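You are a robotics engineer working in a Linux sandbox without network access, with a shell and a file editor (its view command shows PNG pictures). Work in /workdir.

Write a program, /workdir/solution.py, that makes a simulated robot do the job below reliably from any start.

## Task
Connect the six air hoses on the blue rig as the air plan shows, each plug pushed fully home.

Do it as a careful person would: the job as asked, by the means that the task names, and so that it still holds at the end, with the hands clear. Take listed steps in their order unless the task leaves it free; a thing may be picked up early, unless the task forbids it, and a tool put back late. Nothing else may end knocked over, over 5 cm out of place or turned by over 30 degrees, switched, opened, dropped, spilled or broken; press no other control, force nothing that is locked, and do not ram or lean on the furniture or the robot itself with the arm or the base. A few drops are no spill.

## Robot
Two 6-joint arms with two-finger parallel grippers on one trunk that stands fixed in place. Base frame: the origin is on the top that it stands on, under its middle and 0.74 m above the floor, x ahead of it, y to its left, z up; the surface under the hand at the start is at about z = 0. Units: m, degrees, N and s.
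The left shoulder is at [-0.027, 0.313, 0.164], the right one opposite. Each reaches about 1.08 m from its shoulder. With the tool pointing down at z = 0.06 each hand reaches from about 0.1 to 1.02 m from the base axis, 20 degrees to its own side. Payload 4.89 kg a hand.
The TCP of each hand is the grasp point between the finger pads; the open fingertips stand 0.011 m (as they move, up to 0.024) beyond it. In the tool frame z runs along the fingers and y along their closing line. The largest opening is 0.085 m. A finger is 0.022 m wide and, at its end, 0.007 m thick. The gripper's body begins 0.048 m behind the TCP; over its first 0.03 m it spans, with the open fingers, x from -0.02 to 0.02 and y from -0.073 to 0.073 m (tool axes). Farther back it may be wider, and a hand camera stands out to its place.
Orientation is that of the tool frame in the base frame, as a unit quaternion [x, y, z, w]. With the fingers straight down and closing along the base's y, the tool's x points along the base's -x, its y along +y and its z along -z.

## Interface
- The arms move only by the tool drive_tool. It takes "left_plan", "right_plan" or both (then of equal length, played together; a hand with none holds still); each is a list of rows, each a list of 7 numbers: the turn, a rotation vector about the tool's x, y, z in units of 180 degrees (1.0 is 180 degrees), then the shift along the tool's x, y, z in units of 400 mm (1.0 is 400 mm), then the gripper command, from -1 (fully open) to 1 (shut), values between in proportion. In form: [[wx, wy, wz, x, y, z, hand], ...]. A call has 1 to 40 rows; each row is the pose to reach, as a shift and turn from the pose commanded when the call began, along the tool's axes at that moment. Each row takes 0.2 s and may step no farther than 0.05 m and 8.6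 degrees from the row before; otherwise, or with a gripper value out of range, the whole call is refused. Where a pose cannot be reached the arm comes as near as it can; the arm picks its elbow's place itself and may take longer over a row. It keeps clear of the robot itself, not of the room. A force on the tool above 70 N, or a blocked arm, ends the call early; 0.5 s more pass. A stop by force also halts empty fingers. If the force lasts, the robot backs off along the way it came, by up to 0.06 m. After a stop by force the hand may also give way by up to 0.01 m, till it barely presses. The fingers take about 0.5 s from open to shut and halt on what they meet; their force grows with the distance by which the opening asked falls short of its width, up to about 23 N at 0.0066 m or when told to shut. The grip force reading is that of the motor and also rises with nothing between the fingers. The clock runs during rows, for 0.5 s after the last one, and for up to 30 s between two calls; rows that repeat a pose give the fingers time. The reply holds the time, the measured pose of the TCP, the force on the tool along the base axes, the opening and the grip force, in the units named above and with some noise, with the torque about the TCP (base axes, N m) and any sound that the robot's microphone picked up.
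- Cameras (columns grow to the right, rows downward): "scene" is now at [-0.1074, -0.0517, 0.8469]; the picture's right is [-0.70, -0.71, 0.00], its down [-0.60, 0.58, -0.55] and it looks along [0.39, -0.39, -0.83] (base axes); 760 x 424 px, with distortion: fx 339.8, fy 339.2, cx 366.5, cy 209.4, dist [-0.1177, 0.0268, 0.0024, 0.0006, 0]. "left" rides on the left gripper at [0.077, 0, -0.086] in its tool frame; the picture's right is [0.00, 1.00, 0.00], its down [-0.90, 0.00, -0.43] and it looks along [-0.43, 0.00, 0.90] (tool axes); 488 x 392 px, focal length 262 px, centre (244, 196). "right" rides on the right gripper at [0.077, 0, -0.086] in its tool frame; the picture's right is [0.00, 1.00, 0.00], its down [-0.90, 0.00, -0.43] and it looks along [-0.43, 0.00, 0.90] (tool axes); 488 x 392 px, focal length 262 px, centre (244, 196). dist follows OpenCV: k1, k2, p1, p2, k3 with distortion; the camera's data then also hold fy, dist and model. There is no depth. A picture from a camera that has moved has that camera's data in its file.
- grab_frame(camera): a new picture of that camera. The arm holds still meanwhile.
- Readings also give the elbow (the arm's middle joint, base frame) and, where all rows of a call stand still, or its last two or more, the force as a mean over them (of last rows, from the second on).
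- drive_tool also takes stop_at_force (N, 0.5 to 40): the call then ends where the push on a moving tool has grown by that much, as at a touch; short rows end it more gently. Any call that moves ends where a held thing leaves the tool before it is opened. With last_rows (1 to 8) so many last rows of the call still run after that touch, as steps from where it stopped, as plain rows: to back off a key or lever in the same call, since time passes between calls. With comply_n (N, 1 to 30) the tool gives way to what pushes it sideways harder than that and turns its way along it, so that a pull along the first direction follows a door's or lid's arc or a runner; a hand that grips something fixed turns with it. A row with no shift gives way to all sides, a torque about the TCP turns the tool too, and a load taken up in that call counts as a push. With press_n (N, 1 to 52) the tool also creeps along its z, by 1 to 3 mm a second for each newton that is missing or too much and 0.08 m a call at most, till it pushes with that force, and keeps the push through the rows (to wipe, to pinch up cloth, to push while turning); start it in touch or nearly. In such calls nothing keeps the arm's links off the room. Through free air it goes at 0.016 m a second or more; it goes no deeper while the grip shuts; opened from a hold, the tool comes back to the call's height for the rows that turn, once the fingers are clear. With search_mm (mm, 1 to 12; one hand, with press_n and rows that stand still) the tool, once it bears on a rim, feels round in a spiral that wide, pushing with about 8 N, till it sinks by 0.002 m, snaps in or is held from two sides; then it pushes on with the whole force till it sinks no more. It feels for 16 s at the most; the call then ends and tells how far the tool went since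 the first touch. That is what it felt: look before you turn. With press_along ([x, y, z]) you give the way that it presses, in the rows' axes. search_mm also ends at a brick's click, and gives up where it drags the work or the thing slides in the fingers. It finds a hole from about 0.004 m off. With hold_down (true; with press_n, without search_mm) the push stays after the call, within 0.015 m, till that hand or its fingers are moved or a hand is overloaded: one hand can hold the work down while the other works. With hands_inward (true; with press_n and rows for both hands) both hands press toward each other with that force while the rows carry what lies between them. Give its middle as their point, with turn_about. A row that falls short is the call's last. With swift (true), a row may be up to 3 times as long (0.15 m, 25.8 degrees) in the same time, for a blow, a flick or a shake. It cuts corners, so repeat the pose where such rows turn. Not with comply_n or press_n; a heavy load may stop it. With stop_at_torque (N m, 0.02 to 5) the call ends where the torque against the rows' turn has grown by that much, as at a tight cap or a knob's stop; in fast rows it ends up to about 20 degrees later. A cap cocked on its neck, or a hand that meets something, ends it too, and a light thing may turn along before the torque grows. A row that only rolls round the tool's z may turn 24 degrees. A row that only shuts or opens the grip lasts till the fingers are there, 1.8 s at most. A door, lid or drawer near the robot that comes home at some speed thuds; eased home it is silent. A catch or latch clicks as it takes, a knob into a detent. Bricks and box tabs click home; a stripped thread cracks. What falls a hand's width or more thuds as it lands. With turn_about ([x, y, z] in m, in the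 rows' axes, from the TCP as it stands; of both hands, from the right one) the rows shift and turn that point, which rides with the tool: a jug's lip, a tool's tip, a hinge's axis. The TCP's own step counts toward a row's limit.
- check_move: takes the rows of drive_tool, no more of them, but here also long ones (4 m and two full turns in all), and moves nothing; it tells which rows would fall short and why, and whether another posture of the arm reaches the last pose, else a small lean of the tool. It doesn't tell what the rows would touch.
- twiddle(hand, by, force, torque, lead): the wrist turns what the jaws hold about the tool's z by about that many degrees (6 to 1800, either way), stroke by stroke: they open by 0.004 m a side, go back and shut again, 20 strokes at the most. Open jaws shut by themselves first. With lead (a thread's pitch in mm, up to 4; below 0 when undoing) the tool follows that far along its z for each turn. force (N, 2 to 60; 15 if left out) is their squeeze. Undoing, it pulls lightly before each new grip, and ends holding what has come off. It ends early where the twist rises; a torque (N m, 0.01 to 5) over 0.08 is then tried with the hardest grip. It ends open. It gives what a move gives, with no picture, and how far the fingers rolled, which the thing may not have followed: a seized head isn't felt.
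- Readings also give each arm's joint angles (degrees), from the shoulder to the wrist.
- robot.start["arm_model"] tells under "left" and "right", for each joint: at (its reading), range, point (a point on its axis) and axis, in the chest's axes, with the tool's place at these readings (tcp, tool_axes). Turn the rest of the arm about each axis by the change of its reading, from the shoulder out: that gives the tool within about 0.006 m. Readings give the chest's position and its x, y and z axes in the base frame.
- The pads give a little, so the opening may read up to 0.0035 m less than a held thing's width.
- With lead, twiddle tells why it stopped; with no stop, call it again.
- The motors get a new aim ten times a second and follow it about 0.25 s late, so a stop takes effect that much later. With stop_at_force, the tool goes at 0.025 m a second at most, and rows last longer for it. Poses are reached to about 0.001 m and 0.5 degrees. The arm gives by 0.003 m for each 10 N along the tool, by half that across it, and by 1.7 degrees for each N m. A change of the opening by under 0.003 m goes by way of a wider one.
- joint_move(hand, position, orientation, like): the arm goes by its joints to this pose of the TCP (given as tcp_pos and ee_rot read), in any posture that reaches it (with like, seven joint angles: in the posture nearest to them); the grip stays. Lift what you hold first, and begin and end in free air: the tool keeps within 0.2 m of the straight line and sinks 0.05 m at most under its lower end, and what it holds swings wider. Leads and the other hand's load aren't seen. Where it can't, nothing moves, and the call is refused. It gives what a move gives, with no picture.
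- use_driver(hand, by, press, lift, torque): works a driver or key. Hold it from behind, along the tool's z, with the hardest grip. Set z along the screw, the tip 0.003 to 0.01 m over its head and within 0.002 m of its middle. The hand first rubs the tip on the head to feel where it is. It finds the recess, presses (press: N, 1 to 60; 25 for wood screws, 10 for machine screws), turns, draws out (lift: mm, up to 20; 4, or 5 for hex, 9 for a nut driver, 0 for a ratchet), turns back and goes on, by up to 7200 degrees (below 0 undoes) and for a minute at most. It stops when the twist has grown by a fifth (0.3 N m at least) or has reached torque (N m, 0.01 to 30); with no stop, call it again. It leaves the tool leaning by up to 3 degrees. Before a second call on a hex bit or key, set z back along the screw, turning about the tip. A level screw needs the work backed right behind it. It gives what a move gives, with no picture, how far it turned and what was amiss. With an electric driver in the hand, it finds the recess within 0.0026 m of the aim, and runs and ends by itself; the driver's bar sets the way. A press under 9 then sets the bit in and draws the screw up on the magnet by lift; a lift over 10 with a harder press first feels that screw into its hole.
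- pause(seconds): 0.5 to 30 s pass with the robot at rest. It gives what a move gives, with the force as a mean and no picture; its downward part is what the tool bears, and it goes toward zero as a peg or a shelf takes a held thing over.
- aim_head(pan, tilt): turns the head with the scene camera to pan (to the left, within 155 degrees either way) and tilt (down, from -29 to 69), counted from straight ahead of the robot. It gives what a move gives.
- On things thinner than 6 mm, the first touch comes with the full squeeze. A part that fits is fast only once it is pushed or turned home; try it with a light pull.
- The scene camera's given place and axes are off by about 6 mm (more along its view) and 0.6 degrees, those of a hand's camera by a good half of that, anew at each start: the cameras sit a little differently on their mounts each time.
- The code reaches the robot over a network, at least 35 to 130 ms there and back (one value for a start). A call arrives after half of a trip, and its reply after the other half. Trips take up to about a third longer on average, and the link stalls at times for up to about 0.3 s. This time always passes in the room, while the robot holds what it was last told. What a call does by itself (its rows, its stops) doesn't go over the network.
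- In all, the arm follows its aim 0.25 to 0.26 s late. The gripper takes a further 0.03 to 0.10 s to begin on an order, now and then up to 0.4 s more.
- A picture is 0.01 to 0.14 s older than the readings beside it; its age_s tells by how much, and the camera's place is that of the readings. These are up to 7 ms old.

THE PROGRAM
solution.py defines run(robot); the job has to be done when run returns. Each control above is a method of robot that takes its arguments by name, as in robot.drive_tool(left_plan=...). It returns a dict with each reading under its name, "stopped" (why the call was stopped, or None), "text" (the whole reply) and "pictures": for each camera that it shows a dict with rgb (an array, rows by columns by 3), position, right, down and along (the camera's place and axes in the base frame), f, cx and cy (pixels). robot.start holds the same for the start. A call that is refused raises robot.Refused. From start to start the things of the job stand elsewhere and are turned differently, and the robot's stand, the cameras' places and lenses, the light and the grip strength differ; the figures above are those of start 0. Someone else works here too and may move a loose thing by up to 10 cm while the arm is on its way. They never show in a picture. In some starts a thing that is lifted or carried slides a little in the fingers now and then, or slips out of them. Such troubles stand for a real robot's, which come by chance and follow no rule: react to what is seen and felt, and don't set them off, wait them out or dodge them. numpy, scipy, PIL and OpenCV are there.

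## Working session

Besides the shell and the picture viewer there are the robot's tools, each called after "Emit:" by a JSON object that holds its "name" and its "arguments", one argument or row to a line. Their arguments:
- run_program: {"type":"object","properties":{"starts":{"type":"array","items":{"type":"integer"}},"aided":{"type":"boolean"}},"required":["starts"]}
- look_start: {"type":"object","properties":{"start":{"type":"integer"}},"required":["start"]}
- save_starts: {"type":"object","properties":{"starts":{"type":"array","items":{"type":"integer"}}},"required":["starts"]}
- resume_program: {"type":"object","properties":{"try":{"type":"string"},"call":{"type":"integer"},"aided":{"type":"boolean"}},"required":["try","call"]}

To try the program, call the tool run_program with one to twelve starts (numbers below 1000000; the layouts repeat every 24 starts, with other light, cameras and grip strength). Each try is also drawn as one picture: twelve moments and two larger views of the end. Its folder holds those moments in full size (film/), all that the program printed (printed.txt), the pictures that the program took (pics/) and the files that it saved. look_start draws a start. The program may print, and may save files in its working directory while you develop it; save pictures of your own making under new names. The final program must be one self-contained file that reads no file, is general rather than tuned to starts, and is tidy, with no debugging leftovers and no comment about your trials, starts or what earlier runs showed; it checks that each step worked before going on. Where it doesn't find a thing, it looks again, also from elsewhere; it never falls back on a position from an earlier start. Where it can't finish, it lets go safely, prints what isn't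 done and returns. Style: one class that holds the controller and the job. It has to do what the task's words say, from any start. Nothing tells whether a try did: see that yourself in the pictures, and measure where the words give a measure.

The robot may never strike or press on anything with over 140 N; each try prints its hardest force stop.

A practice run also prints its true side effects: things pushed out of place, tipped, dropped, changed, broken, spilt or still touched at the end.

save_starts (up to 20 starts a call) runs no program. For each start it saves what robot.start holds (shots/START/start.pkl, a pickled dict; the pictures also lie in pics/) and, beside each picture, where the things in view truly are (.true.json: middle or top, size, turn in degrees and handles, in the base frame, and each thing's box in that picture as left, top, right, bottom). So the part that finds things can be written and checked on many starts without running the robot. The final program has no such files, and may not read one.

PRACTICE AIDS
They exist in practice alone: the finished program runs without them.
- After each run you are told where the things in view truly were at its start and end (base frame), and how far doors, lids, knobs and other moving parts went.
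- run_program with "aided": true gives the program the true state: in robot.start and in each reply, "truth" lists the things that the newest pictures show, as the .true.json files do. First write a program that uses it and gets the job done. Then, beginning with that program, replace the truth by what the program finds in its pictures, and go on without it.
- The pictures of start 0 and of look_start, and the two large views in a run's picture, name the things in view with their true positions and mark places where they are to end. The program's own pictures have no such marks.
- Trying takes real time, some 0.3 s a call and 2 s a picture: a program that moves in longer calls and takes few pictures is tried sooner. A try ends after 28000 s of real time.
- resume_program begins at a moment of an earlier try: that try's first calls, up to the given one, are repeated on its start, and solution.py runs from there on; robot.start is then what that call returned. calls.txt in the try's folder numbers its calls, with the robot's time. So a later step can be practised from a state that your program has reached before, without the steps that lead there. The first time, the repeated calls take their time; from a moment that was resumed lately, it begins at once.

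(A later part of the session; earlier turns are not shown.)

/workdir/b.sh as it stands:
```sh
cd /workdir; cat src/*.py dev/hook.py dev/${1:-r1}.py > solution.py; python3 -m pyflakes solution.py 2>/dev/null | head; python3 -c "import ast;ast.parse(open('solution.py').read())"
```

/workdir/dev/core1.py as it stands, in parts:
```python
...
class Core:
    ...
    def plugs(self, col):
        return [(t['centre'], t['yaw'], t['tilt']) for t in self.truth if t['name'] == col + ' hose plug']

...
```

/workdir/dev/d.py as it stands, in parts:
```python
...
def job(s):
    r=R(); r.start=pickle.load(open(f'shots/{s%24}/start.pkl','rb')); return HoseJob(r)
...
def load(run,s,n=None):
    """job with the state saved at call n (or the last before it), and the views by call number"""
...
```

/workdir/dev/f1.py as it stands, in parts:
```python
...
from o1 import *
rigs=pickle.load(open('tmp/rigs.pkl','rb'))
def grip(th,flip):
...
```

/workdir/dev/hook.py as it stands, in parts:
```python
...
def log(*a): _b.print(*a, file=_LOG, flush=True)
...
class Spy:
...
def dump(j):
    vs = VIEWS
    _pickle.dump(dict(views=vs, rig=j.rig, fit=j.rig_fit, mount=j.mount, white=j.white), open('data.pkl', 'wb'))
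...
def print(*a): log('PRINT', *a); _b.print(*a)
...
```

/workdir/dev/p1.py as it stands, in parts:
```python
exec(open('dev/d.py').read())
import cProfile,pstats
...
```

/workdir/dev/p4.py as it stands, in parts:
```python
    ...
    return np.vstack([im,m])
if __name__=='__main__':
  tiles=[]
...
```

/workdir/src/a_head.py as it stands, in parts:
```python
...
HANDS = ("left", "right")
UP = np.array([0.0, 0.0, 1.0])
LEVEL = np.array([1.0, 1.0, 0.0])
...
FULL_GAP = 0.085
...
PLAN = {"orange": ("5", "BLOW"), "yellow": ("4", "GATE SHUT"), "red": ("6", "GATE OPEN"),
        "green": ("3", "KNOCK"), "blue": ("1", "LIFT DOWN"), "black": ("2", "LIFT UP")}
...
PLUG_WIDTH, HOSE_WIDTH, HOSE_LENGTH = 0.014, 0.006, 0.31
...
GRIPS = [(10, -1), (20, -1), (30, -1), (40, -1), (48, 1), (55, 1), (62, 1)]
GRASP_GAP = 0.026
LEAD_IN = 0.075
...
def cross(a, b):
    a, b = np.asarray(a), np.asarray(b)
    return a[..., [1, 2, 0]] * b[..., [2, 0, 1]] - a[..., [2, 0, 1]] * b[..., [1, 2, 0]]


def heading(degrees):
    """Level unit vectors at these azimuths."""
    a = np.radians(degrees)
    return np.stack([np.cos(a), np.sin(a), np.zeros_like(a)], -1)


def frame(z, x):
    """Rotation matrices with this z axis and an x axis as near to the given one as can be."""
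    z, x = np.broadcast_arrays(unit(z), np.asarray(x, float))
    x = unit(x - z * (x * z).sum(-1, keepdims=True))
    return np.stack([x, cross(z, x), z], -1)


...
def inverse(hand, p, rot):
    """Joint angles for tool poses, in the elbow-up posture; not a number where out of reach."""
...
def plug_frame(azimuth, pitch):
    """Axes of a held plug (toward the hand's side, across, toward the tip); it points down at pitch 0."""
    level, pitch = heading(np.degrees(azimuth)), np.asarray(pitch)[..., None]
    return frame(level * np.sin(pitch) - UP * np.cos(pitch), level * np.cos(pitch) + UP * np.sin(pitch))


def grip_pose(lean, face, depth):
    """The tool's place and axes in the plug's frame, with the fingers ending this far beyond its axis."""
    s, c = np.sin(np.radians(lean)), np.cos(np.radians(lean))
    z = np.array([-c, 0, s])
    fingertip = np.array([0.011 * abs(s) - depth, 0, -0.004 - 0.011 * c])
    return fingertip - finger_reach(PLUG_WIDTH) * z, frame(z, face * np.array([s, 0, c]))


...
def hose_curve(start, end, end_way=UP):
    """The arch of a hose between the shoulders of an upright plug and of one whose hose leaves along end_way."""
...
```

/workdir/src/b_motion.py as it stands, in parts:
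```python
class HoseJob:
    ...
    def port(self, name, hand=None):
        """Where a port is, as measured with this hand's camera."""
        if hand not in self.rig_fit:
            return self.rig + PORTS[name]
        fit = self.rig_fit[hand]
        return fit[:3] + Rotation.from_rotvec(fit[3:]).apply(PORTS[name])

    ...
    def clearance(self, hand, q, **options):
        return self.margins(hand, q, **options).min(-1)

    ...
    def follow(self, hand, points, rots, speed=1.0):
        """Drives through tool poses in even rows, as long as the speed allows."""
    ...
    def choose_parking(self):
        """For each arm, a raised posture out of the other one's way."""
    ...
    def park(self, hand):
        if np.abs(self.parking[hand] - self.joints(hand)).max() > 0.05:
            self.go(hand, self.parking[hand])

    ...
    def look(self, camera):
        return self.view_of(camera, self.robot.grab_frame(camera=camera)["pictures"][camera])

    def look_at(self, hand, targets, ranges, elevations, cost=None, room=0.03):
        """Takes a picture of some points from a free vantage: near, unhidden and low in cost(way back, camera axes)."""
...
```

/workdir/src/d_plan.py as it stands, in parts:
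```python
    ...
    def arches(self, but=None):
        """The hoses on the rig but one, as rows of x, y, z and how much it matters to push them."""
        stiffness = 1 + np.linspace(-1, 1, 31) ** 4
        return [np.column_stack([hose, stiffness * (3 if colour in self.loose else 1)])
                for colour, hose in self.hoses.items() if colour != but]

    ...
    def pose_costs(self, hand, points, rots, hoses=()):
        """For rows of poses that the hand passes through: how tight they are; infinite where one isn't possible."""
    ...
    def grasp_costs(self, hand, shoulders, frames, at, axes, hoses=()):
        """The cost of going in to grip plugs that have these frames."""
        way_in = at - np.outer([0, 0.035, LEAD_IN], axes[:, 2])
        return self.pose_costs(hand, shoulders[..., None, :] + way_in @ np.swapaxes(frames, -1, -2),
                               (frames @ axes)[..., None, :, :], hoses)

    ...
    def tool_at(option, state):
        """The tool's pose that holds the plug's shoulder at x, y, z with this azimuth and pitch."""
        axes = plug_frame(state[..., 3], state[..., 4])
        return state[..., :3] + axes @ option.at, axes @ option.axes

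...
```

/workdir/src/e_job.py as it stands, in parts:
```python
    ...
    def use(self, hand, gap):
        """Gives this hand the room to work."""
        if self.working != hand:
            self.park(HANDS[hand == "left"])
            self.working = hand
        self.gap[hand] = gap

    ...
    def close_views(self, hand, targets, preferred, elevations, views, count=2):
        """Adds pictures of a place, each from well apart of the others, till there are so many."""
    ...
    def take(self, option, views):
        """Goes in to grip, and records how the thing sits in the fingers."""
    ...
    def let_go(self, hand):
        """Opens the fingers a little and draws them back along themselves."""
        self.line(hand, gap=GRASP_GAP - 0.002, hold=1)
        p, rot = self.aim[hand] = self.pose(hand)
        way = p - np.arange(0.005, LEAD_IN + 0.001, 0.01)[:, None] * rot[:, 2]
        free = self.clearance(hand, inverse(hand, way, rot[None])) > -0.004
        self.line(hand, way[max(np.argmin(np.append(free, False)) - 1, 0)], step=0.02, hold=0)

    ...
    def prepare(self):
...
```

```bash
cd /workdir; cat > dev/b1.py <<'E'
exec(open('dev/d.py').read())
rigs=pickle.load(open('tmp/rigs.pkl','rb'))
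print({k:np.round(v[:2],2).tolist() for k,v in (rigs.items() if isinstance(rigs,dict) else enumerate(rigs))})
AZ=np.radians(np.arange(0,360,10))
def puts(j,hand,port,hoses):
    up=plug_frame(AZ,0.); out=[]
    for lean,face in GRIPS+[(0,-1),(48,-1),(55,-1),(62,-1),(40,1)]:
        at,axes=grip_pose(lean,face,0.008)
        way=at-np.array([LEAD_IN*axes[:,2],0.03*axes[:,2],0.001*UP,0.04*UP,0.08*UP])
        c=j.pose_costs(hand,j.port(port)+way@up.transpose(0,2,1),(up@axes)[:,None],hoses)
        out+=[(x,lean*face,int(np.degrees(a).round())) for x,a in zip(c,AZ)]
    out.sort(); return out
if __name__=='__main__':
  for s in map(int,sys.argv[1:]):
    j=job(s); j.rig=np.r_[rigs[s][:2],0]; j.choose_parking(); print('start',s,j.rig.round(2))
    for c in PLAN:
        t=''
        for p in PLAN[c]:
            for h in HANDS:
                o=puts(j,h,p,j.arches()); t+=' | %s %-9s %4.1f %3d az%3d n%3d'%(h[0],p,*o[0],sum(x[0]<1 for x in o))
        print('%-6s'%c,t)
        for p in PLAN[c]: j.seated[p]=c
        j.hoses[c]=hose_curve(*[j.port(p) for p in PLAN[c]])
E
time python3 dev/b1.py 2 14 21 8 12 13
```

```text
{0: [0.35, -0.56], 1: [0.35, -0.36], 2: [0.36, -0.56], 3: [0.35, -0.35], 4: [0.26, -0.01], 5: [0.35, -0.36], 6: [0.35, -0.36], 7: [0.36, -0.57], 8: [0.3, -0.02], 9: [0.26, -0.07], 10: [0.32, -0.02], 11: [0.35, -0.36], 12: [0.21, -0.01], 13: [0.25, -0.07], 14: [0.36, -0.46], 15: [0.35, -0.36], 16: [0.3, -0.01], 17: [0.36, -0.55], 18: [0.36, -0.36], 19: [0.34, -0.36], 20: [0.26, -0.05], 21: [0.36, -0.36], 22: [0.36, -0.36], 23: [0.26, -0.11]}
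start 2 [ 0.36 -0.56  0.  ]
orange  | l 5          inf -62 az  0 n  0 | r 5          0.0 -62 az 30 n223 | l BLOW       inf -62 az  0 n  0 | r BLOW       0.0 -62 az  0 n220
yellow  | l 4          0.2  40 az100 n  2 | r 4          0.0 -62 az 30 n133 | l GATE SHUT  inf -62 az  0 n  0 | r GATE SHUT  0.0 -62 az200 n178
red     | l 6          inf -62 az  0 n  0 | r 6          0.0 -62 az210 n141 | l GATE OPEN  inf -62 az  0 n  0 | r GATE OPEN  0.0 -62 az 50 n 82
green   | l 3          0.1  55 az100 n 18 | r 3          0.0 -62 az 30 n 98 | l KNOCK      0.3 -40 az 50 n  6 | r KNOCK      0.0 -62 az  0 n120
blue    | l 1          0.0 -62 az 60 n 53 | r 1          0.0 -62 az 30 n122 | l LIFT DOWN  inf -62 az  0 n  0 | r LIFT DOWN  0.1 -40 az 70 n 59
black   | l 2          0.5 -30 az 90 n 24 | r 2          0.1 -62 az 10 n 63 | l LIFT UP    inf -62 az  0 n  0 | r LIFT UP    0.0 -62 az 50 n 57
start 14 [ 0.36 -0.46  0.  ]
orange  | l 5          0.0 -55 az 90 n 27 | r 5          0.0 -62 az 30 n207 | l BLOW       0.2 -48 az 60 n 12 | r BLOW       0.0 -62 az  0 n177
yellow  | l 4          0.0 -62 az 80 n 39 | r 4          0.0 -62 az 30 n127 | l GATE SHUT  inf -62 az  0 n  0 | r GATE SHUT  0.0 -62 az250 n121
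red     | l 6          2.0  48 az110 n  0 | r 6          0.0 -62 az210 n136 | l GATE OPEN  inf -62 az  0 n  0 | r GATE OPEN  0.0 -62 az 50 n 50
green   | l 3          0.0 -62 az 70 n 57 | r 3          0.0 -62 az 30 n 96 | l KNOCK      0.0 -62 az 20 n 90 | r KNOCK      0.0 -62 az  0 n119
blue    | l 1          0.0 -62 az 40 n100 | r 1          0.0 -62 az 30 n133 | l LIFT DOWN  inf -62 az  0 n  0 | r LIFT DOWN  0.0 -48 az 80 n 66
black   | l 2          0.5 -30 az 90 n 41 | r 2          0.1 -62 az 10 n 67 | l LIFT UP    0.0 -48 az 50 n 82 | r LIFT UP    0.0 -62 az 50 n 88
start 21 [ 0.36 -0.36  0.  ]
orange  | l 5          0.0 -62 az 70 n 46 | r 5          0.0 -62 az 30 n195 | l BLOW       0.2 -55 az 30 n 33 | r BLOW       0.0 -62 az  0 n167
yellow  | l 4          0.0 -62 az 60 n 64 | r 4          0.0 -62 az 30 n144 | l GATE SHUT  inf -62 az  0 n  0 | r GATE SHUT  0.0 -62 az310 n 89
red     | l 6          1.2 -62 az 70 n  0 | r 6          0.0 -62 az210 n121 | l GATE OPEN  inf -62 az  0 n  0 | r GATE OPEN  0.0 -62 az 50 n 48
green   | l 3          0.0 -62 az 50 n 87 | r 3          0.0 -62 az 30 n106 | l KNOCK      0.0 -62 az  0 n127 | r KNOCK      0.0 -62 az  0 n131
blue    | l 1          0.0 -62 az 30 n112 | r 1          0.0 -62 az 30 n146 | l LIFT DOWN  0.0 -40 az 70 n 61 | r LIFT DOWN  0.0 -48 az 80 n 70
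black   | l 2          0.1 -62 az 10 n 47 | r 2          0.1 -62 az 10 n 67 | l LIFT UP    0.0 -62 az 50 n104 | r LIFT UP    0.0 -62 az 50 n 90
start 8 [ 0.3  -0.02  0.  ]
orange  | l 5          0.0 -62 az 30 n210 | r 5          0.0 -62 az 30 n214 | l BLOW       0.0 -62 az  0 n202 | r BLOW       0.0 -62 az  0 n178
yellow  | l 4          0.0 -62 az 30 n164 | r 4          0.0 -62 az 30 n177 | l GATE SHUT  0.0 -62 az 80 n115 | r GATE SHUT  0.0 -62 az 80 n111
red     | l 6          0.0 -62 az210 n 92 | r 6          0.0 -62 az260 n 55 | l GATE OPEN  0.0 -62 az 50 n 83 | r GATE OPEN  0.0 -62 az 50 n 60
green   | l 3          0.0 -62 az 30 n131 | r 3          0.0 -62 az 30 n125 | l KNOCK      0.0 -62 az  0 n181 | r KNOCK      0.0 -62 az  0 n138
blue    | l 1          0.0 -62 az 30 n149 | r 1          0.0 -62 az 30 n114 | l LIFT DOWN  0.0 -62 az 80 n102 | r LIFT DOWN  0.0 -62 az 80 n 51
black   | l 2          0.1 -62 az 10 n 64 | r 2          0.1 -62 az 10 n 59 | l LIFT UP    0.0 -62 az 50 n103 | r LIFT UP    0.0 -55 az 40 n 42
start 12 [ 0.21 -0.01  0.  ]
orange  | l 5          0.0 -62 az 30 n162 | r 5          0.0 -62 az 30 n142 | l BLOW       0.0 -62 az  0 n131 | r BLOW       0.0 -62 az  0 n116
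yellow  | l 4          0.0 -62 az 30 n134 | r 4          0.0 -62 az 30 n115 | l GATE SHUT  0.6 -40 az330 n 25 | r GATE SHUT  0.0 -30 az320 n 22
red     | l 6          0.0 -62 az240 n 57 | r 6          0.0 -62 az280 n 44 | l GATE OPEN  0.5 -30 az 40 n  2 | r GATE OPEN  0.5 -30 az 40 n  2
green   | l 3          0.0 -62 az 30 n107 | r 3          0.0 -62 az 30 n 84 | l KNOCK      0.0 -62 az  0 n119 | r KNOCK      0.0 -62 az  0 n 73
blue    | l 1          0.0 -62 az 30 n114 | r 1          0.0 -62 az 30 n 76 | l LIFT DOWN  0.8 -48 az 40 n 11 | r LIFT DOWN  0.8 -48 az 40 n  6
black   | l 2          0.1 -62 az 10 n 51 | r 2          0.1 -62 az 10 n 46 | l LIFT UP    0.0 -55 az 40 n 38 | r LIFT UP    1.4 -62 az  0 n  0
start 13 [ 0.25 -0.07  0.  ]
orange  | l 5          0.0 -62 az 30 n141 | r 5          0.0 -62 az 30 n177 | l BLOW       0.0 -62 az  0 n128 | r BLOW       0.0 -62 az  0 n157
yellow  | l 4          0.0 -62 az 30 n136 | r 4          0.0 -62 az 30 n159 | l GATE SHUT  0.3 -40 az 70 n 34 | r GATE SHUT  0.0 -62 az 80 n 80
red     | l 6          0.0 -62 az260 n 34 | r 6          0.0 -62 az280 n 51 | l GATE OPEN  0.0 -62 az 50 n 54 | r GATE OPEN  0.0 -62 az 50 n 46
green   | l 3          0.0 -62 az 30 n121 | r 3          0.0 -62 az 30 n120 | l KNOCK      0.0 -62 az  0 n138 | r KNOCK      0.0 -62 az  0 n130
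blue    | l 1          0.0 -62 az 30 n140 | r 1          0.0 -62 az 30 n120 | l LIFT DOWN  0.2 -62 az310 n 51 | r LIFT DOWN  0.2 -62 az310 n 33
black   | l 2          0.1 -62 az 10 n 60 | r 2          0.1 -62 az 10 n 57 | l LIFT UP    0.0 -62 az 50 n 55 | r LIFT UP    0.0 -62 az 50 n 24
real	0m51.695s
user	0m49.525s
sys	0m0.543s
```

```bash
cd /workdir; cp -r src dev/src_v27; cat > dev/r3.py <<'E'
def run(robot):
    import traceback
    robot = Spy(robot); j = HoseJob(robot)
    try:
        j.prepare()
        cands = sorted((c for c in j.lying if -0.25 < j.lying[c].plugs[0].shoulder[1] < 0.2 and len(j.lying[c].plugs) > 1), key=lambda c: j.lying[c].plugs[0].shoulder[1])
        for c in cands[:2]:
            hand = 'right'; plugs = j.lying[c].plugs; plug = plugs[0]
            side = np.sign(sum(o.middle - plug.middle for o in plugs) @ cross(plug.along, UP))
            j.use(hand, GRASP_GAP)
            at, axes = grip_pose(48, 1, 0.006); fr = frame(plug.along, UP)
            o = SimpleNamespace(hand=hand, plug=plug, frame=fr, at=at, axes=axes, first=True, width=PLUG_WIDTH, port='1')
            if np.isinf(j.grasp_costs(hand, plug.shoulder, fr[None], at, axes)[0]): log('skip', c); continue
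            views = j.close_views(hand, np.array([plug.middle]), lambda back: -back[:, 2], (45, 60, 75, 88), [])
            j.take(o, views)
            az = np.arctan2(plug.along[1], plug.along[0]); P = plug.shoulder * LEVEL + 0.36 * UP
            j.follow(hand, *j.tool_at(o, np.r_[P, az, np.pi / 2][None]), 0.6)
            j.gap['left'] = FULL_GAP
            j.look_at('left', np.array([P, P - 0.25 * UP]), (0.4, 0.46), (0, 15), lambda b, _: -3 * b[:, 1], 0.12)
            def note(tag, R):
                for w in range(3):
                    j.look('left')
                    T = [t for t in robot.truth if t['name'] == c + ' hose plug']; Z = frame(UP, heading(np.degrees(az)))
                    H = [t for t in robot.truth if t['name'] == c + ' air hose']
                    log('HANG', c, 'side', side, tag, 't %.1f' % j.state['time'], [(((np.array(t['centre']) - P) @ Z * 1000).round().tolist(), round(t['yaw'] - np.degrees(az)) % 360, t['tilt']) for t in T if np.linalg.norm(np.array(t['centre']) - P) > 0.008], '#', robot.n)
                    if w == 0: j.state = robot.pause(seconds=2)
                    elif w == 1 and tag != (90, 0): break
            for pitch, roll in ((90, 0), (60, 0), (30, 0), (0, 0), (45, 0), (90, 0), (120, 0), (90, 45), (90, -45), (90, 0)):
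                R = plug_frame(az, np.radians(pitch)) @ frame(UP, heading(roll))
                p, rot = P + R @ o.at, R @ o.axes
                if j.clearance(hand, inverse(hand, p, rot)) < -0.01: log('no', pitch, roll); continue
                j.follow(hand, p[None], rot[None], 0.6); note((pitch, roll), R)
            j.park('left')
            j.follow(hand, *j.tool_at(o, np.array([np.r_[P - 0.15 * UP - 0.08 * plug.along, az, np.pi / 2], np.r_[plug.shoulder + 0.003 * UP, az, np.pi / 2]])), 0.6)
            j.let_go(hand)
    except (Exception, KeyboardInterrupt): log(traceback.format_exc())
    finally: dump(j)
    log('done %.0f s' % (_time.time() - robot.t0), j.seated)
E
sh b.sh r3
```

```text
(no output)
```

Emit:
{"name": "run_program", "arguments": {
  "starts": [21,14],
  "aided": true
}}

```text
start 21: the program ran to its end; ended at 179 s after 86 calls; force stops 0; side effects: none; picture: runs/028_start21/film.png
truly, at the start (base frame, m): blue air hose middle [0.235, -0.605, 0.005]; blue hose plug middle [0.128, -0.57, 0.007], turned -82.0 degrees; blue hose plug middle [0.135, -0.616, 0.007], turned -82.0 degrees; black air hose middle [0.444, -0.159, 0.006]; black hose plug middle [0.356, -0.131, 0.007], turned -112.0 degrees; black hose plug middle [0.339, -0.173, 0.007], turned -112.0 degrees; green air hose middle [0.453, 0.127, 0.004]; green hose plug middle [0.354, 0.08, 0.007], turned -53.0 degrees; green hose plug middle [0.382, 0.043, 0.007], turned -53.0 degrees; yellow air hose middle [0.281, -0.67, 0.004]; yellow hose plug middle [0.173, -0.686, 0.007], turned -69.0 degrees; yellow hose plug middle [0.189, -0.729, 0.007], turned -69.0 degrees; orange air hose middle [0.384, -0.537, 0.004]; orange hose plug middle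 [0.274, -0.542, 0.007], turned -73.0 degrees; orange hose plug middle [0.287, -0.584, 0.007], turned -75.0 degrees; red air hose middle [0.25, -0.064, 0.004]
truly, at the end (base frame, m): blue air hose middle [0.235, -0.605, 0.005]; blue hose plug middle [0.128, -0.57, 0.007], turned -82.0 degrees; blue hose plug middle [0.135, -0.616, 0.007], turned -82.0 degrees; black air hose middle [0.444, -0.159, 0.006]; black hose plug middle [0.356, -0.131, 0.007], turned -112.0 degrees; black hose plug middle [0.339, -0.173, 0.007], turned -112.0 degrees; green air hose middle [0.453, 0.127, 0.004]; green hose plug middle [0.354, 0.08, 0.007], turned -53.0 degrees; green hose plug middle [0.382, 0.043, 0.007], turned -53.0 degrees; yellow air hose middle [0.281, -0.67, 0.004]; yellow hose plug middle [0.173, -0.686, 0.007], turned -69.0 degrees; yellow hose plug middle [0.189, -0.729, 0.007], turned -69.0 degrees; orange air hose middle [0.384, -0.537, 0.004]; red air hose middle [0.26, -0.061, 0.004]; red hose plug middle [0.148, -0.098, 0.007], turned -59.0 degrees; red hose plug middle [0.219, -0.169, 0.007], turned -36.0 degrees

start 14: the program ran to its end; ended at 93 s after 39 calls; force stops 0; side effects: none; picture: runs/028_start14/film.png
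truly, at the start (base frame, m): blue air hose middle [0.325, -0.753, 0.004]; blue hose plug middle [0.217, -0.731, 0.007], turned -89.0 degrees; blue hose plug middle [0.218, -0.777, 0.007], turned -89.0 degrees; black air hose middle [0.228, -0.31, 0.026]; black hose plug middle [0.18, -0.299, 0.007], turned -126.0 degrees; black hose plug middle [0.154, -0.338, 0.007], turned -125.0 degrees; green air hose middle [0.431, -0.018, 0.004]; green hose plug middle [0.322, -0.03, 0.007], turned -72.0 degrees; green hose plug middle [0.337, -0.073, 0.007], turned -72.0 degrees; yellow air hose middle [0.432, -0.892, 0.004]; yellow hose plug middle [0.354, -0.814, 0.007], turned -123.0 degrees; yellow hose plug middle [0.329, -0.852, 0.007], turned -123.0 degrees; orange air hose middle [0.225, -0.587, 0.007]; red air hose middle [0.447, -0.183, 0.004]; red hose plug middle [0.36, -0.145, 0.007], turned -121.0 degrees; red hose plug middle [0.336, -0.184, 0.007], turned -121.0 degrees
truly, at the end (base frame, m): blue air hose middle [0.325, -0.753, 0.004]; blue hose plug middle [0.217, -0.731, 0.007], turned -89.0 degrees; blue hose plug middle [0.218, -0.777, 0.007], turned -89.0 degrees; black air hose middle [0.228, -0.31, 0.026]; black hose plug middle [0.18, -0.299, 0.007], turned -126.0 degrees; black hose plug middle [0.154, -0.338, 0.007], turned -125.0 degrees; green air hose middle [0.431, -0.018, 0.004]; green hose plug middle [0.322, -0.03, 0.007], turned -72.0 degrees; green hose plug middle [0.337, -0.073, 0.007], turned -72.0 degrees; yellow hose plug middle [0.329, -0.852, 0.007], turned -123.0 degrees; orange air hose middle [0.225, -0.587, 0.007]; orange hose plug middle [0.146, -0.507, 0.007], turned -112.0 degrees; orange hose plug middle [0.129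, -0.55, 0.007], turned -112.0 degrees; red air hose middle [0.447, -0.183, 0.004]; red hose plug middle [0.36, -0.145, 0.007], turned -121.0 degrees; red hose plug middle [0.336, -0.184, 0.007], turned -121.0 degrees
```

```bash
cd /workdir; grep -h "HANG\|^no\|skip\|Error\|done\|Failed" runs/028*/log.txt | awk '{k=$2 $5 $6; if (k!=p || 1) print; p=k}' | cut -c6-120
```

```text
red
green
79 s {}
black
red side -1.0 (90, 0) t 132.3 [([-81.0, 51.0, -223.0], 163, 25)] # 53
red side -1.0 (90, 0) t 135.0 [([-81.0, 51.0, -223.0], 163, 25)] # 55
red side -1.0 (90, 0) t 135.0 [([-81.0, 51.0, -223.0], 163, 25)] # 56
red side -1.0 (60, 0) t 137.3 [([-84.0, 43.0, -152.0], 133, 22)] # 58
red side -1.0 (60, 0) t 140.0 [([-86.0, 43.0, -154.0], 135, 22)] # 60
 0
0
 0
red side -1.0 (90, 0) t 142.2 [([-85.0, 50.0, -222.0], 164, 25)] # 62
red side -1.0 (90, 0) t 144.8 [([-82.0, 51.0, -222.0], 163, 25)] # 64
red side -1.0 (90, 0) t 144.8 [([-82.0, 51.0, -222.0], 163, 25)] # 65
red side -1.0 (120, 0) t 147.2 [([-64.0, 56.0, -278.0], 197, 28)] # 67
red side -1.0 (120, 0) t 149.8 [([-65.0, 59.0, -278.0], 198, 28)] # 69
red side -1.0 (90, 45) t 153.1 [([-86.0, 69.0, -194.0], 139, 28)] # 71
red side -1.0 (90, 45) t 155.8 [([-90.0, 70.0, -196.0], 141, 27)] # 73
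red side -1.0 (90, -45) t 160.4 [([-77.0, 25.0, -227.0], 172, 25)] # 75
red side -1.0 (90, -45) t 163.1 [([-77.0, 25.0, -227.0], 172, 25)] # 77
red side -1.0 (90, 0) t 165.9 [([-83.0, 49.0, -222.0], 164, 25)] # 79
red side -1.0 (90, 0) t 168.5 [([-83.0, 49.0, -222.0], 164, 25)] # 81
red side -1.0 (90, 0) t 168.5 [([-83.0, 49.0, -222.0], 164, 25)] # 82
143 s {}
```

```bash
cd /workdir; ls; wc -l src/*.py dev/*.py; cat b.sh lg.sh sm.sh
```

```text
b.sh
dev
lg.sh
pics
runs
shots
sm.sh
solution.py
src
start0
tmp
   284 src/a_head.py
   379 src/b_motion.py
   203 src/c_plugs.py
   321 src/d_plan.py
   408 src/e_job.py
    23 dev/b1.py
    23 dev/ba.py
    39 dev/base.py
    28 dev/cam.py
   363 dev/core1.py
    46 dev/d.py
   347 dev/d_job_old.py
    13 dev/e1.py
    18 dev/e2.py
     3 dev/ed.py
    28 dev/f1.py
   124 dev/hook.py
    58 dev/kin.py
     4 dev/logp.py
    16 dev/mont.py
    27 dev/o1.py
    34 dev/o2.py
    28 dev/o3.py
    12 dev/o4.py
     5 dev/p1.py
    34 dev/p2.py
    17 dev/p3.py
    29 dev/p4.py
    20 dev/p5.py
    16 dev/q1.py
    16 dev/q2.py
    13 dev/q3.py
    14 dev/q4.py
     8 dev/r1.py
    12 dev/r2.py
    38 dev/r3.py
    20 dev/s1.py
    14 dev/t1.py
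    26 dev/t2.py
    13 dev/t3.py
    25 dev/t4.py
    19 dev/t5.py
    35 dev/t6.py
    11 dev/u1.py
     7 dev/u10.py
    10 dev/u2.py
     5 dev/u3.py
    23 dev/u4.py
    13 dev/u5.py
    10 dev/u6.py
    12 dev/u7.py
     9 dev/u8.py
    10 dev/u9.py
  3313 total
cd /workdir; cat src/*.py dev/hook.py dev/${1:-r1}.py > solution.py; python3 -m pyflakes solution.py 2>/dev/null | head; python3 -c "import ast;ast.parse(open('solution.py').read())"
# usage: lg.sh RUN START [from-pattern]
grep -v "press_n\|stop_at_force': 8} $\|^  File\|^    [a-z~^]\|^Traceback\|^During\|^$\|^     " /workdir/runs/$(printf %03d $1)_start$2/log.txt | cut -c1-${W:-210}
for d in /workdir/runs/$(printf %03d $1)_start*; do echo "-- $(basename $d)"; grep "^ !!\|^done\|Error\|SHORT\|MOVE\|force'\] *$\|^CHECK" $d/log.txt | cut -c1-200; done
```

```bash
cd /workdir; cat src/a_head.py
```

```text
"""Connects six air hoses on the blue rig as the air plan shows."""
import re
from copy import copy
from functools import lru_cache
from itertools import product
from types import SimpleNamespace

import cv2
import numpy as np
from scipy.interpolate import make_interp_spline
from scipy.ndimage import maximum_filter1d, minimum_filter1d, uniform_filter
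from scipy.optimize import least_squares
from scipy.spatial.transform import Rotation, Slerp

HANDS = ("left", "right")
UP = np.array([0.0, 0.0, 1.0])
LEVEL = np.array([1.0, 1.0, 0.0])

# The right arm; the left one is its mirror image.
MIRROR = np.array([1.0, -1.0, 1.0])
SHOULDER = np.array([0.06, -0.42, 0.164])
JOINT_LOW = np.radians([-165, -90, 16, -60, 18, -168])
JOINT_HIGH = np.radians([165, 107, 160, 267, 162, 168])
JOINT_WEIGHT = np.array([1.6, 1.6, 1.2, 0.8, 0.6, 0.4])
FULL_GAP = 0.085
CAMERA_AT = np.array([0.077, 0.0, -0.086])
CAMERA_TILT = np.radians(25.5)

# The air plan: the valve and the port of each hose, in the order that leaves the hand the most room.
PLAN = {"orange": ("5", "BLOW"), "yellow": ("4", "GATE SHUT"), "red": ("6", "GATE OPEN"),
        "green": ("3", "KNOCK"), "blue": ("1", "LIFT DOWN"), "black": ("2", "LIFT UP")}

# The rig, from the middle of its plate: ports, and blocks as x, x, y, y, top.
PORTS = {
    "1": (0.069, 0.110, 0.070), "2": (0.069, 0.066, 0.070), "3": (0.069, 0.022, 0.070),
    "4": (0.069, -0.022, 0.070), "5": (0.069, -0.066, 0.070), "6": (0.069, -0.110, 0.070),
    "KNOCK": (-0.012, 0.070, 0.054), "BLOW": (-0.012, -0.064, 0.054),
    "LIFT UP": (-0.089, 0.099, 0.044), "LIFT DOWN": (-0.089, 0.045, 0.044),
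    "GATE OPEN": (-0.089, -0.037, 0.044), "GATE SHUT": (-0.089, -0.091, 0.044),
}
PLATE = (-0.130, 0.130, -0.140, 0.140, 0.006)
SOLENOIDS = (0.087, 0.108, -0.126, 0.126, 0.056)
BLOCKS = [
    (0.036, 0.087, -0.128, 0.128, 0.070),
    (-0.043, 0.003, 0.044, 0.093, 0.054), (-0.043, 0.003, -0.089, -0.040, 0.054),
    (-0.119, -0.074, 0.021, 0.121, 0.044), (-0.119, -0.074, -0.115, -0.015, 0.044),
]
RIG_BOXES = [PLATE, SOLENOIDS] + BLOCKS

# Hue in degrees and saturation, against the white of the rig's blocks.
TINTS = {"blue": (221, 0.60), "green": (135, 0.52), "yellow": (46, 0.72), "orange": (23.5, 0.76), "red": (0.5, 0.68),
         "brass": (40.5, 0.68)}
# What must not show beside a plug. Shadows are black too, but less so than a black plug.
BESIDE = {colour: "blackest" if colour == "black" else colour for colour in PLAN}
# A plug's parts from its shoulder toward its tip: start, end, radius.
STEM, SLEEVE, CONE, STUB = (0, 0.030, 0.00375), (-0.024, 0, 0.007), (-0.032, -0.024, 0.0047), (-0.045, -0.032, 0.003)
PLUG_WIDTH, HOSE_WIDTH, HOSE_LENGTH = 0.014, 0.006, 0.31
# Ways to hold a plug: the tool's lean from square to it in degrees, and 1 with the camera toward its tip.
GRIPS = [(10, -1), (20, -1), (30, -1), (40, -1), (48, 1), (55, 1), (62, 1)]
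GRASP_GAP = 0.026
LEAD_IN = 0.075

# The robot's mast as spheres: x, y, z, radius.
MAST = np.vstack([[(0, 0, 0.0, 0.06), (0, 0, 0.05, 0.055), (-0.02, 0, 0.105, 0.04), (0.03, 0, 0.107, 0.036),
                   (0.068, 0, 0.107, 0.036)], np.linspace((0.005, 0, 0.1, 0.031), (-0.16, 0, 0.92, 0.031), 24)])


def unit(v):
    v = np.asarray(v, float)
    return v / np.maximum(np.linalg.norm(v, axis=-1, keepdims=True), 1e-12)


def cross(a, b):
    a, b = np.asarray(a), np.asarray(b)
    return a[..., [1, 2, 0]] * b[..., [2, 0, 1]] - a[..., [2, 0, 1]] * b[..., [1, 2, 0]]


def heading(degrees):
    """Level unit vectors at these azimuths."""
    a = np.radians(degrees)
    return np.stack([np.cos(a), np.sin(a), np.zeros_like(a)], -1)


def frame(z, x):
    """Rotation matrices with this z axis and an x axis as near to the given one as can be."""
    z, x = np.broadcast_arrays(unit(z), np.asarray(x, float))
    x = unit(x - z * (x * z).sum(-1, keepdims=True))
    return np.stack([x, cross(z, x), z], -1)


def distances(points, others):
    """The distance of each point from each of a list of others."""
    flat = np.reshape(points, (-1, others.shape[1]))
    left = np.column_stack([-2 * others, np.ones(len(others)), np.einsum("ij,ij->i", others, others)])
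    right = np.column_stack([flat, np.einsum("ij,ij->i", flat, flat), np.ones(len(flat))])
    squared = left.astype(np.float32) @ right.astype(np.float32).T
    return np.sqrt(np.abs(squared, out=squared), out=squared).T.reshape(np.shape(points)[:-1] + (len(others),))


def off_spheres(points, spheres):
    """The distance of each point from the nearest of these spheres, given as rows of x, y, z, radius."""
    gaps = distances(points, spheres[:, :3])
    gaps -= spheres[:, 3].astype(np.float32)
    return gaps.min(-1, initial=1.0)


def box_distance(points, box):
    """Signed distance from a box that stands on the ground, given as x, x, y, y, top."""
    x, y, z = points[..., 0], points[..., 1], points[..., 2]
    dx, dy, dz = np.maximum(box[0] - x, x - box[1]), np.maximum(box[2] - y, y - box[3]), z - box[4]
    outside = np.sqrt(np.maximum(dx, 0) ** 2 + np.maximum(dy, 0) ** 2 + np.maximum(dz, 0) ** 2)
    return outside + np.minimum(np.maximum(np.maximum(dx, dy), dz), 0)


def box_range(eye, sight, boxes):
    """How far these lines of sight go before they meet one of the boxes; 2 m at most."""
    nearest = np.full(sight.shape[:-1], 2.0)
    for x0, x1, y0, y1, top in boxes:
        low, high = [(np.array(corner) - eye) / (sight + 1e-9) for corner in ((x0, y0, -0.01), (x1, y1, top))]
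        enter, leave = np.minimum(low, high).max(-1), np.maximum(low, high).min(-1)
        nearest = np.where((0 < enter) & (enter < leave), np.minimum(nearest, enter), nearest)
    return nearest


def link_axes(q):
    """The right arm's directions: up, shoulder axis, upper arm, forearm, wrist link, tool z, x and y."""
    pan, lift, elbow, bend, swing, roll = [q[..., i, None] for i in range(6)]
    out = heading(np.degrees(pan[..., 0]))
    normal = cross(UP, out)
    upper = out * np.sin(lift) + UP * np.cos(lift)
    fore = out * np.sin(lift + elbow) + UP * np.cos(lift + elbow)
    wrist = out * np.cos(lift + elbow - bend) - UP * np.sin(lift + elbow - bend)
    z = normal * np.cos(swing) + cross(normal, wrist) * np.sin(swing)
    x = -wrist * np.cos(roll) - cross(z, wrist) * np.sin(roll)
    return np.stack([0 * out + UP, normal, upper, fore, wrist, z, x, cross(z, x)], -2)


def forward(hand, q):
    axes = link_axes(np.asarray(q, float))
    mirror = MIRROR if hand == "left" else 1.0
    p = SHOULDER + np.array([0, 0.134, 0.425, 0.392, 0.1, 0.242, 0, 0]) @ axes
    return p * mirror, frame(axes[..., 5, :] * mirror, axes[..., 6, :] * mirror)


def inverse(hand, p, rot):
    """Joint angles for tool poses, in the elbow-up posture; not a number where out of reach."""
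    mirror = MIRROR if hand == "left" else 1.0
    x, z = rot[..., 0] * mirror, rot[..., 2] * mirror
    w = p * mirror - 0.242 * z - SHOULDER
    with np.errstate(invalid="ignore", divide="ignore"):
        pan = np.arctan2(w[..., 1], w[..., 0]) - np.arcsin(0.134 / np.hypot(w[..., 0], w[..., 1]))
        out = heading(np.degrees(pan))
        normal = cross(UP, out)
        wrist = unit(cross(z, normal))
        v = w - 0.1 * wrist
        reach, rise = (v * out).sum(-1), v[..., 2]
        elbow = np.arccos((reach ** 2 + rise ** 2 - 0.425 ** 2 - 0.392 ** 2) / (2 * 0.425 * 0.392))
        lift = np.arctan2(reach, rise) - np.arctan2(0.392 * np.sin(elbow), 0.425 + 0.392 * np.cos(elbow))
        bend = (lift + elbow - np.arctan2(-wrist[..., 2], (wrist * out).sum(-1)) + 1.33) % (2 * np.pi) - 1.33
        roll = np.arctan2(-(x * cross(z, wrist)).sum(-1), -(x * wrist).sum(-1))
        swing = np.arccos((z * normal).sum(-1))
        return np.stack([wrap(pan), lift, elbow, bend, swing, roll], -1)


def finger_reach(gap):
    """How far the fingertips stand beyond the TCP at this opening."""
    return np.sqrt(0.0575 ** 2 - (0.037 - (0.0854 - gap) / 2) ** 2) - 0.033


@lru_cache(maxsize=None)
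def arm_model(gap):
    """The arm as spheres: part (base, upper arm, forearm, wrist, hand, finger), weights of link_axes, radius."""
    def chain(part, start, end, radius, count):
        return [[part, *c, *[0] * (8 - len(c)), radius] for c in np.linspace(start, end, count)]

    wrist = [0, 0.134, 0.425, 0.392, 0.1]
    tip, half = finger_reach(gap), gap / 2
    hand = [(4, 0, 0, -0.115, 0.040), (4, 0, 0, -0.092, 0.038), (4, 0.083, 0, -0.099, 0.022),
            (4, 0.055, 0, -0.117, 0.014)]
    for s in (-1, 1):
        hand += [(4, 0, s * 0.047, -0.072, 0.020), (4, 0, s * (0.034 + 0.5 * half), tip - 0.068, 0.015),
                 (4, 0, s * (0.006 + 0.6 * half), tip - 0.062, 0.018), (4, 0, s * (0.017 + half), tip - 0.047, 0.015)]
        for x in (-0.007, 0.007):
            hand += [(5, x, s * (0.008 + half), tip - 0.028, 0.008), (5, x, s * (0.005 + half), tip - 0.015, 0.005),
                     (5, x, s * (0.004 + half), tip - 0.004, 0.004)]
    table = np.array(
        chain(0, [-0.13], [0.02], 0.062, 4)
        + chain(1, [0, 0.05], [0, 0.155], 0.062, 3) + chain(1, [0, 0.138, 0.05], [0, 0.138, 0.375], 0.052, 7)
        + chain(2, [0, 0.02, 0.425], [0, 0.155, 0.425], 0.062, 3)
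        + chain(2, [0, 0.007, 0.425, 0.06], [0, 0.007, 0.425, 0.35], 0.042, 7)
        + chain(3, [0, -0.013, 0.425, 0.392], [0, 0.095, 0.425, 0.392], 0.043, 3)
        + chain(3, wrist[:4] + [-0.015], wrist[:4] + [0.06], 0.043, 3)
        + chain(3, wrist + [-0.02], wrist + [0.10], 0.042, 4)
        + [[part, *wrist, 0.242 + z, x, y, radius] for part, x, y, z, radius in hand])
    return table[:, 0], table[:, 1:9], table[:, 9]


def arm_spheres(hand, q, gap):
    part, weights, radius = arm_model(gap)
    return part, (SHOULDER + weights @ link_axes(q)) * (MIRROR if hand == "left" else 1.0), radius


def project(view, points):
    c = (np.asarray(points, float) - view.pos) @ view.rot.T
    depth = np.maximum(c[..., 2], 1e-3)
    x, y = c[..., 0] / depth, c[..., 1] / depth
    if view.dist.any():
        k1, k2, p1, p2, k3 = view.dist
        r2 = np.minimum(x * x + y * y, 2.5)
        k = 1 + r2 * (k1 + r2 * (k2 + r2 * k3))
        x, y = x * k + 2 * p1 * x * y + p2 * (r2 + 2 * x * x), y * k + p1 * (r2 + 2 * y * y) + 2 * p2 * x * y
    return np.stack([view.lens[0, 0] * x + view.lens[0, 2], view.lens[1, 1] * y + view.lens[1, 2]], -1)


def rays(view, pixels):
    flat = cv2.undistortPoints(np.asarray(pixels, float).reshape(-1, 1, 2), view.lens, view.dist)[:, 0]
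    return unit(np.column_stack([flat, np.ones(len(flat))]) @ view.rot).reshape(np.shape(pixels)[:-1] + (3,))


def sample(image, pixels):
    """The image's values at these pixel positions; zero outside it."""
    flat = np.clip(pixels, -9, 9999).astype(np.float32).reshape(-1, 2)
    grid = np.concatenate([flat, np.zeros((-len(flat) % 1024, 2), np.float32)]).reshape(-1, 1024, 2)
    out = cv2.remap(image, grid, None, cv2.INTER_LINEAR).reshape((-1,) + image.shape[2:])
    return out[:len(flat)].reshape(pixels.shape[:-1] + image.shape[2:])


def visible(view, points):
    """From 0 to 1, whether a picture shows these points, unhidden by the robot and the rig."""
    pixels = project(view, points)
    behind = np.linalg.norm(points - view.pos, axis=-1) - sample(view.range, pixels)
    return sample(view.clear, pixels) * ramp(behind, 0.015, 0.005)


def ramp(value, low, high):
    return np.clip((value - low) / (high - low), 0, 1)


def plug_frame(azimuth, pitch):
    """Axes of a held plug (toward the hand's side, across, toward the tip); it points down at pitch 0."""
    level, pitch = heading(np.degrees(azimuth)), np.asarray(pitch)[..., None]
    return frame(level * np.sin(pitch) - UP * np.cos(pitch), level * np.cos(pitch) + UP * np.sin(pitch))


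def grip_pose(lean, face, depth):
    """The tool's place and axes in the plug's frame, with the fingers ending this far beyond its axis."""
    s, c = np.sin(np.radians(lean)), np.cos(np.radians(lean))
    z = np.array([-c, 0, s])
    fingertip = np.array([0.011 * abs(s) - depth, 0, -0.004 - 0.011 * c])
    return fingertip - finger_reach(PLUG_WIDTH) * z, frame(z, face * np.array([s, 0, c]))


def twin_port(port):
    """The port that the air plan joins to this one."""
    return next(pair[pair[0] == port] for pair in PLAN.values() if port in pair)


def plug_at(colour, shoulder, along, score=1.0):
    return SimpleNamespace(colour=colour, shoulder=shoulder, along=along, score=score, middle=shoulder - 0.012 * along)


def laid_flat(shoulder, along, tolerance):
    """A plug's pose, set flat on the table if it nearly is."""
    if abs(shoulder[2] + along[2] * SLEEVE[0] / 2 - SLEEVE[2]) > tolerance or abs(along[2]) > 0.055:
        return shoulder, along
    return np.r_[shoulder[:2], SLEEVE[2]], unit(along * LEVEL)


def hose_curve(start, end, end_way=UP):
    """The arch of a hose between the shoulders of an upright plug and of one whose hose leaves along end_way."""
    start, end = start - CONE[0] * UP, end - CONE[0] * end_way
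    t = np.linspace(0, 1, 31)[:, None]
    rise = np.linspace(0.02, 0.25, 47)[:, None, None]
    curves = ((1 - t) ** 3 * start + 3 * t * (1 - t) ** 2 * (start + rise * UP)
              + 3 * t ** 2 * (1 - t) * (end + rise * end_way) + t ** 3 * end)
    return curves[np.abs(np.linalg.norm(np.diff(curves, axis=1), axis=-1).sum(-1) - HOSE_LENGTH).argmin()]


def wrap(angle):
    return (angle + np.pi) % (2 * np.pi) - np.pi


class Failed(Exception):
    """A step did not work."""
```

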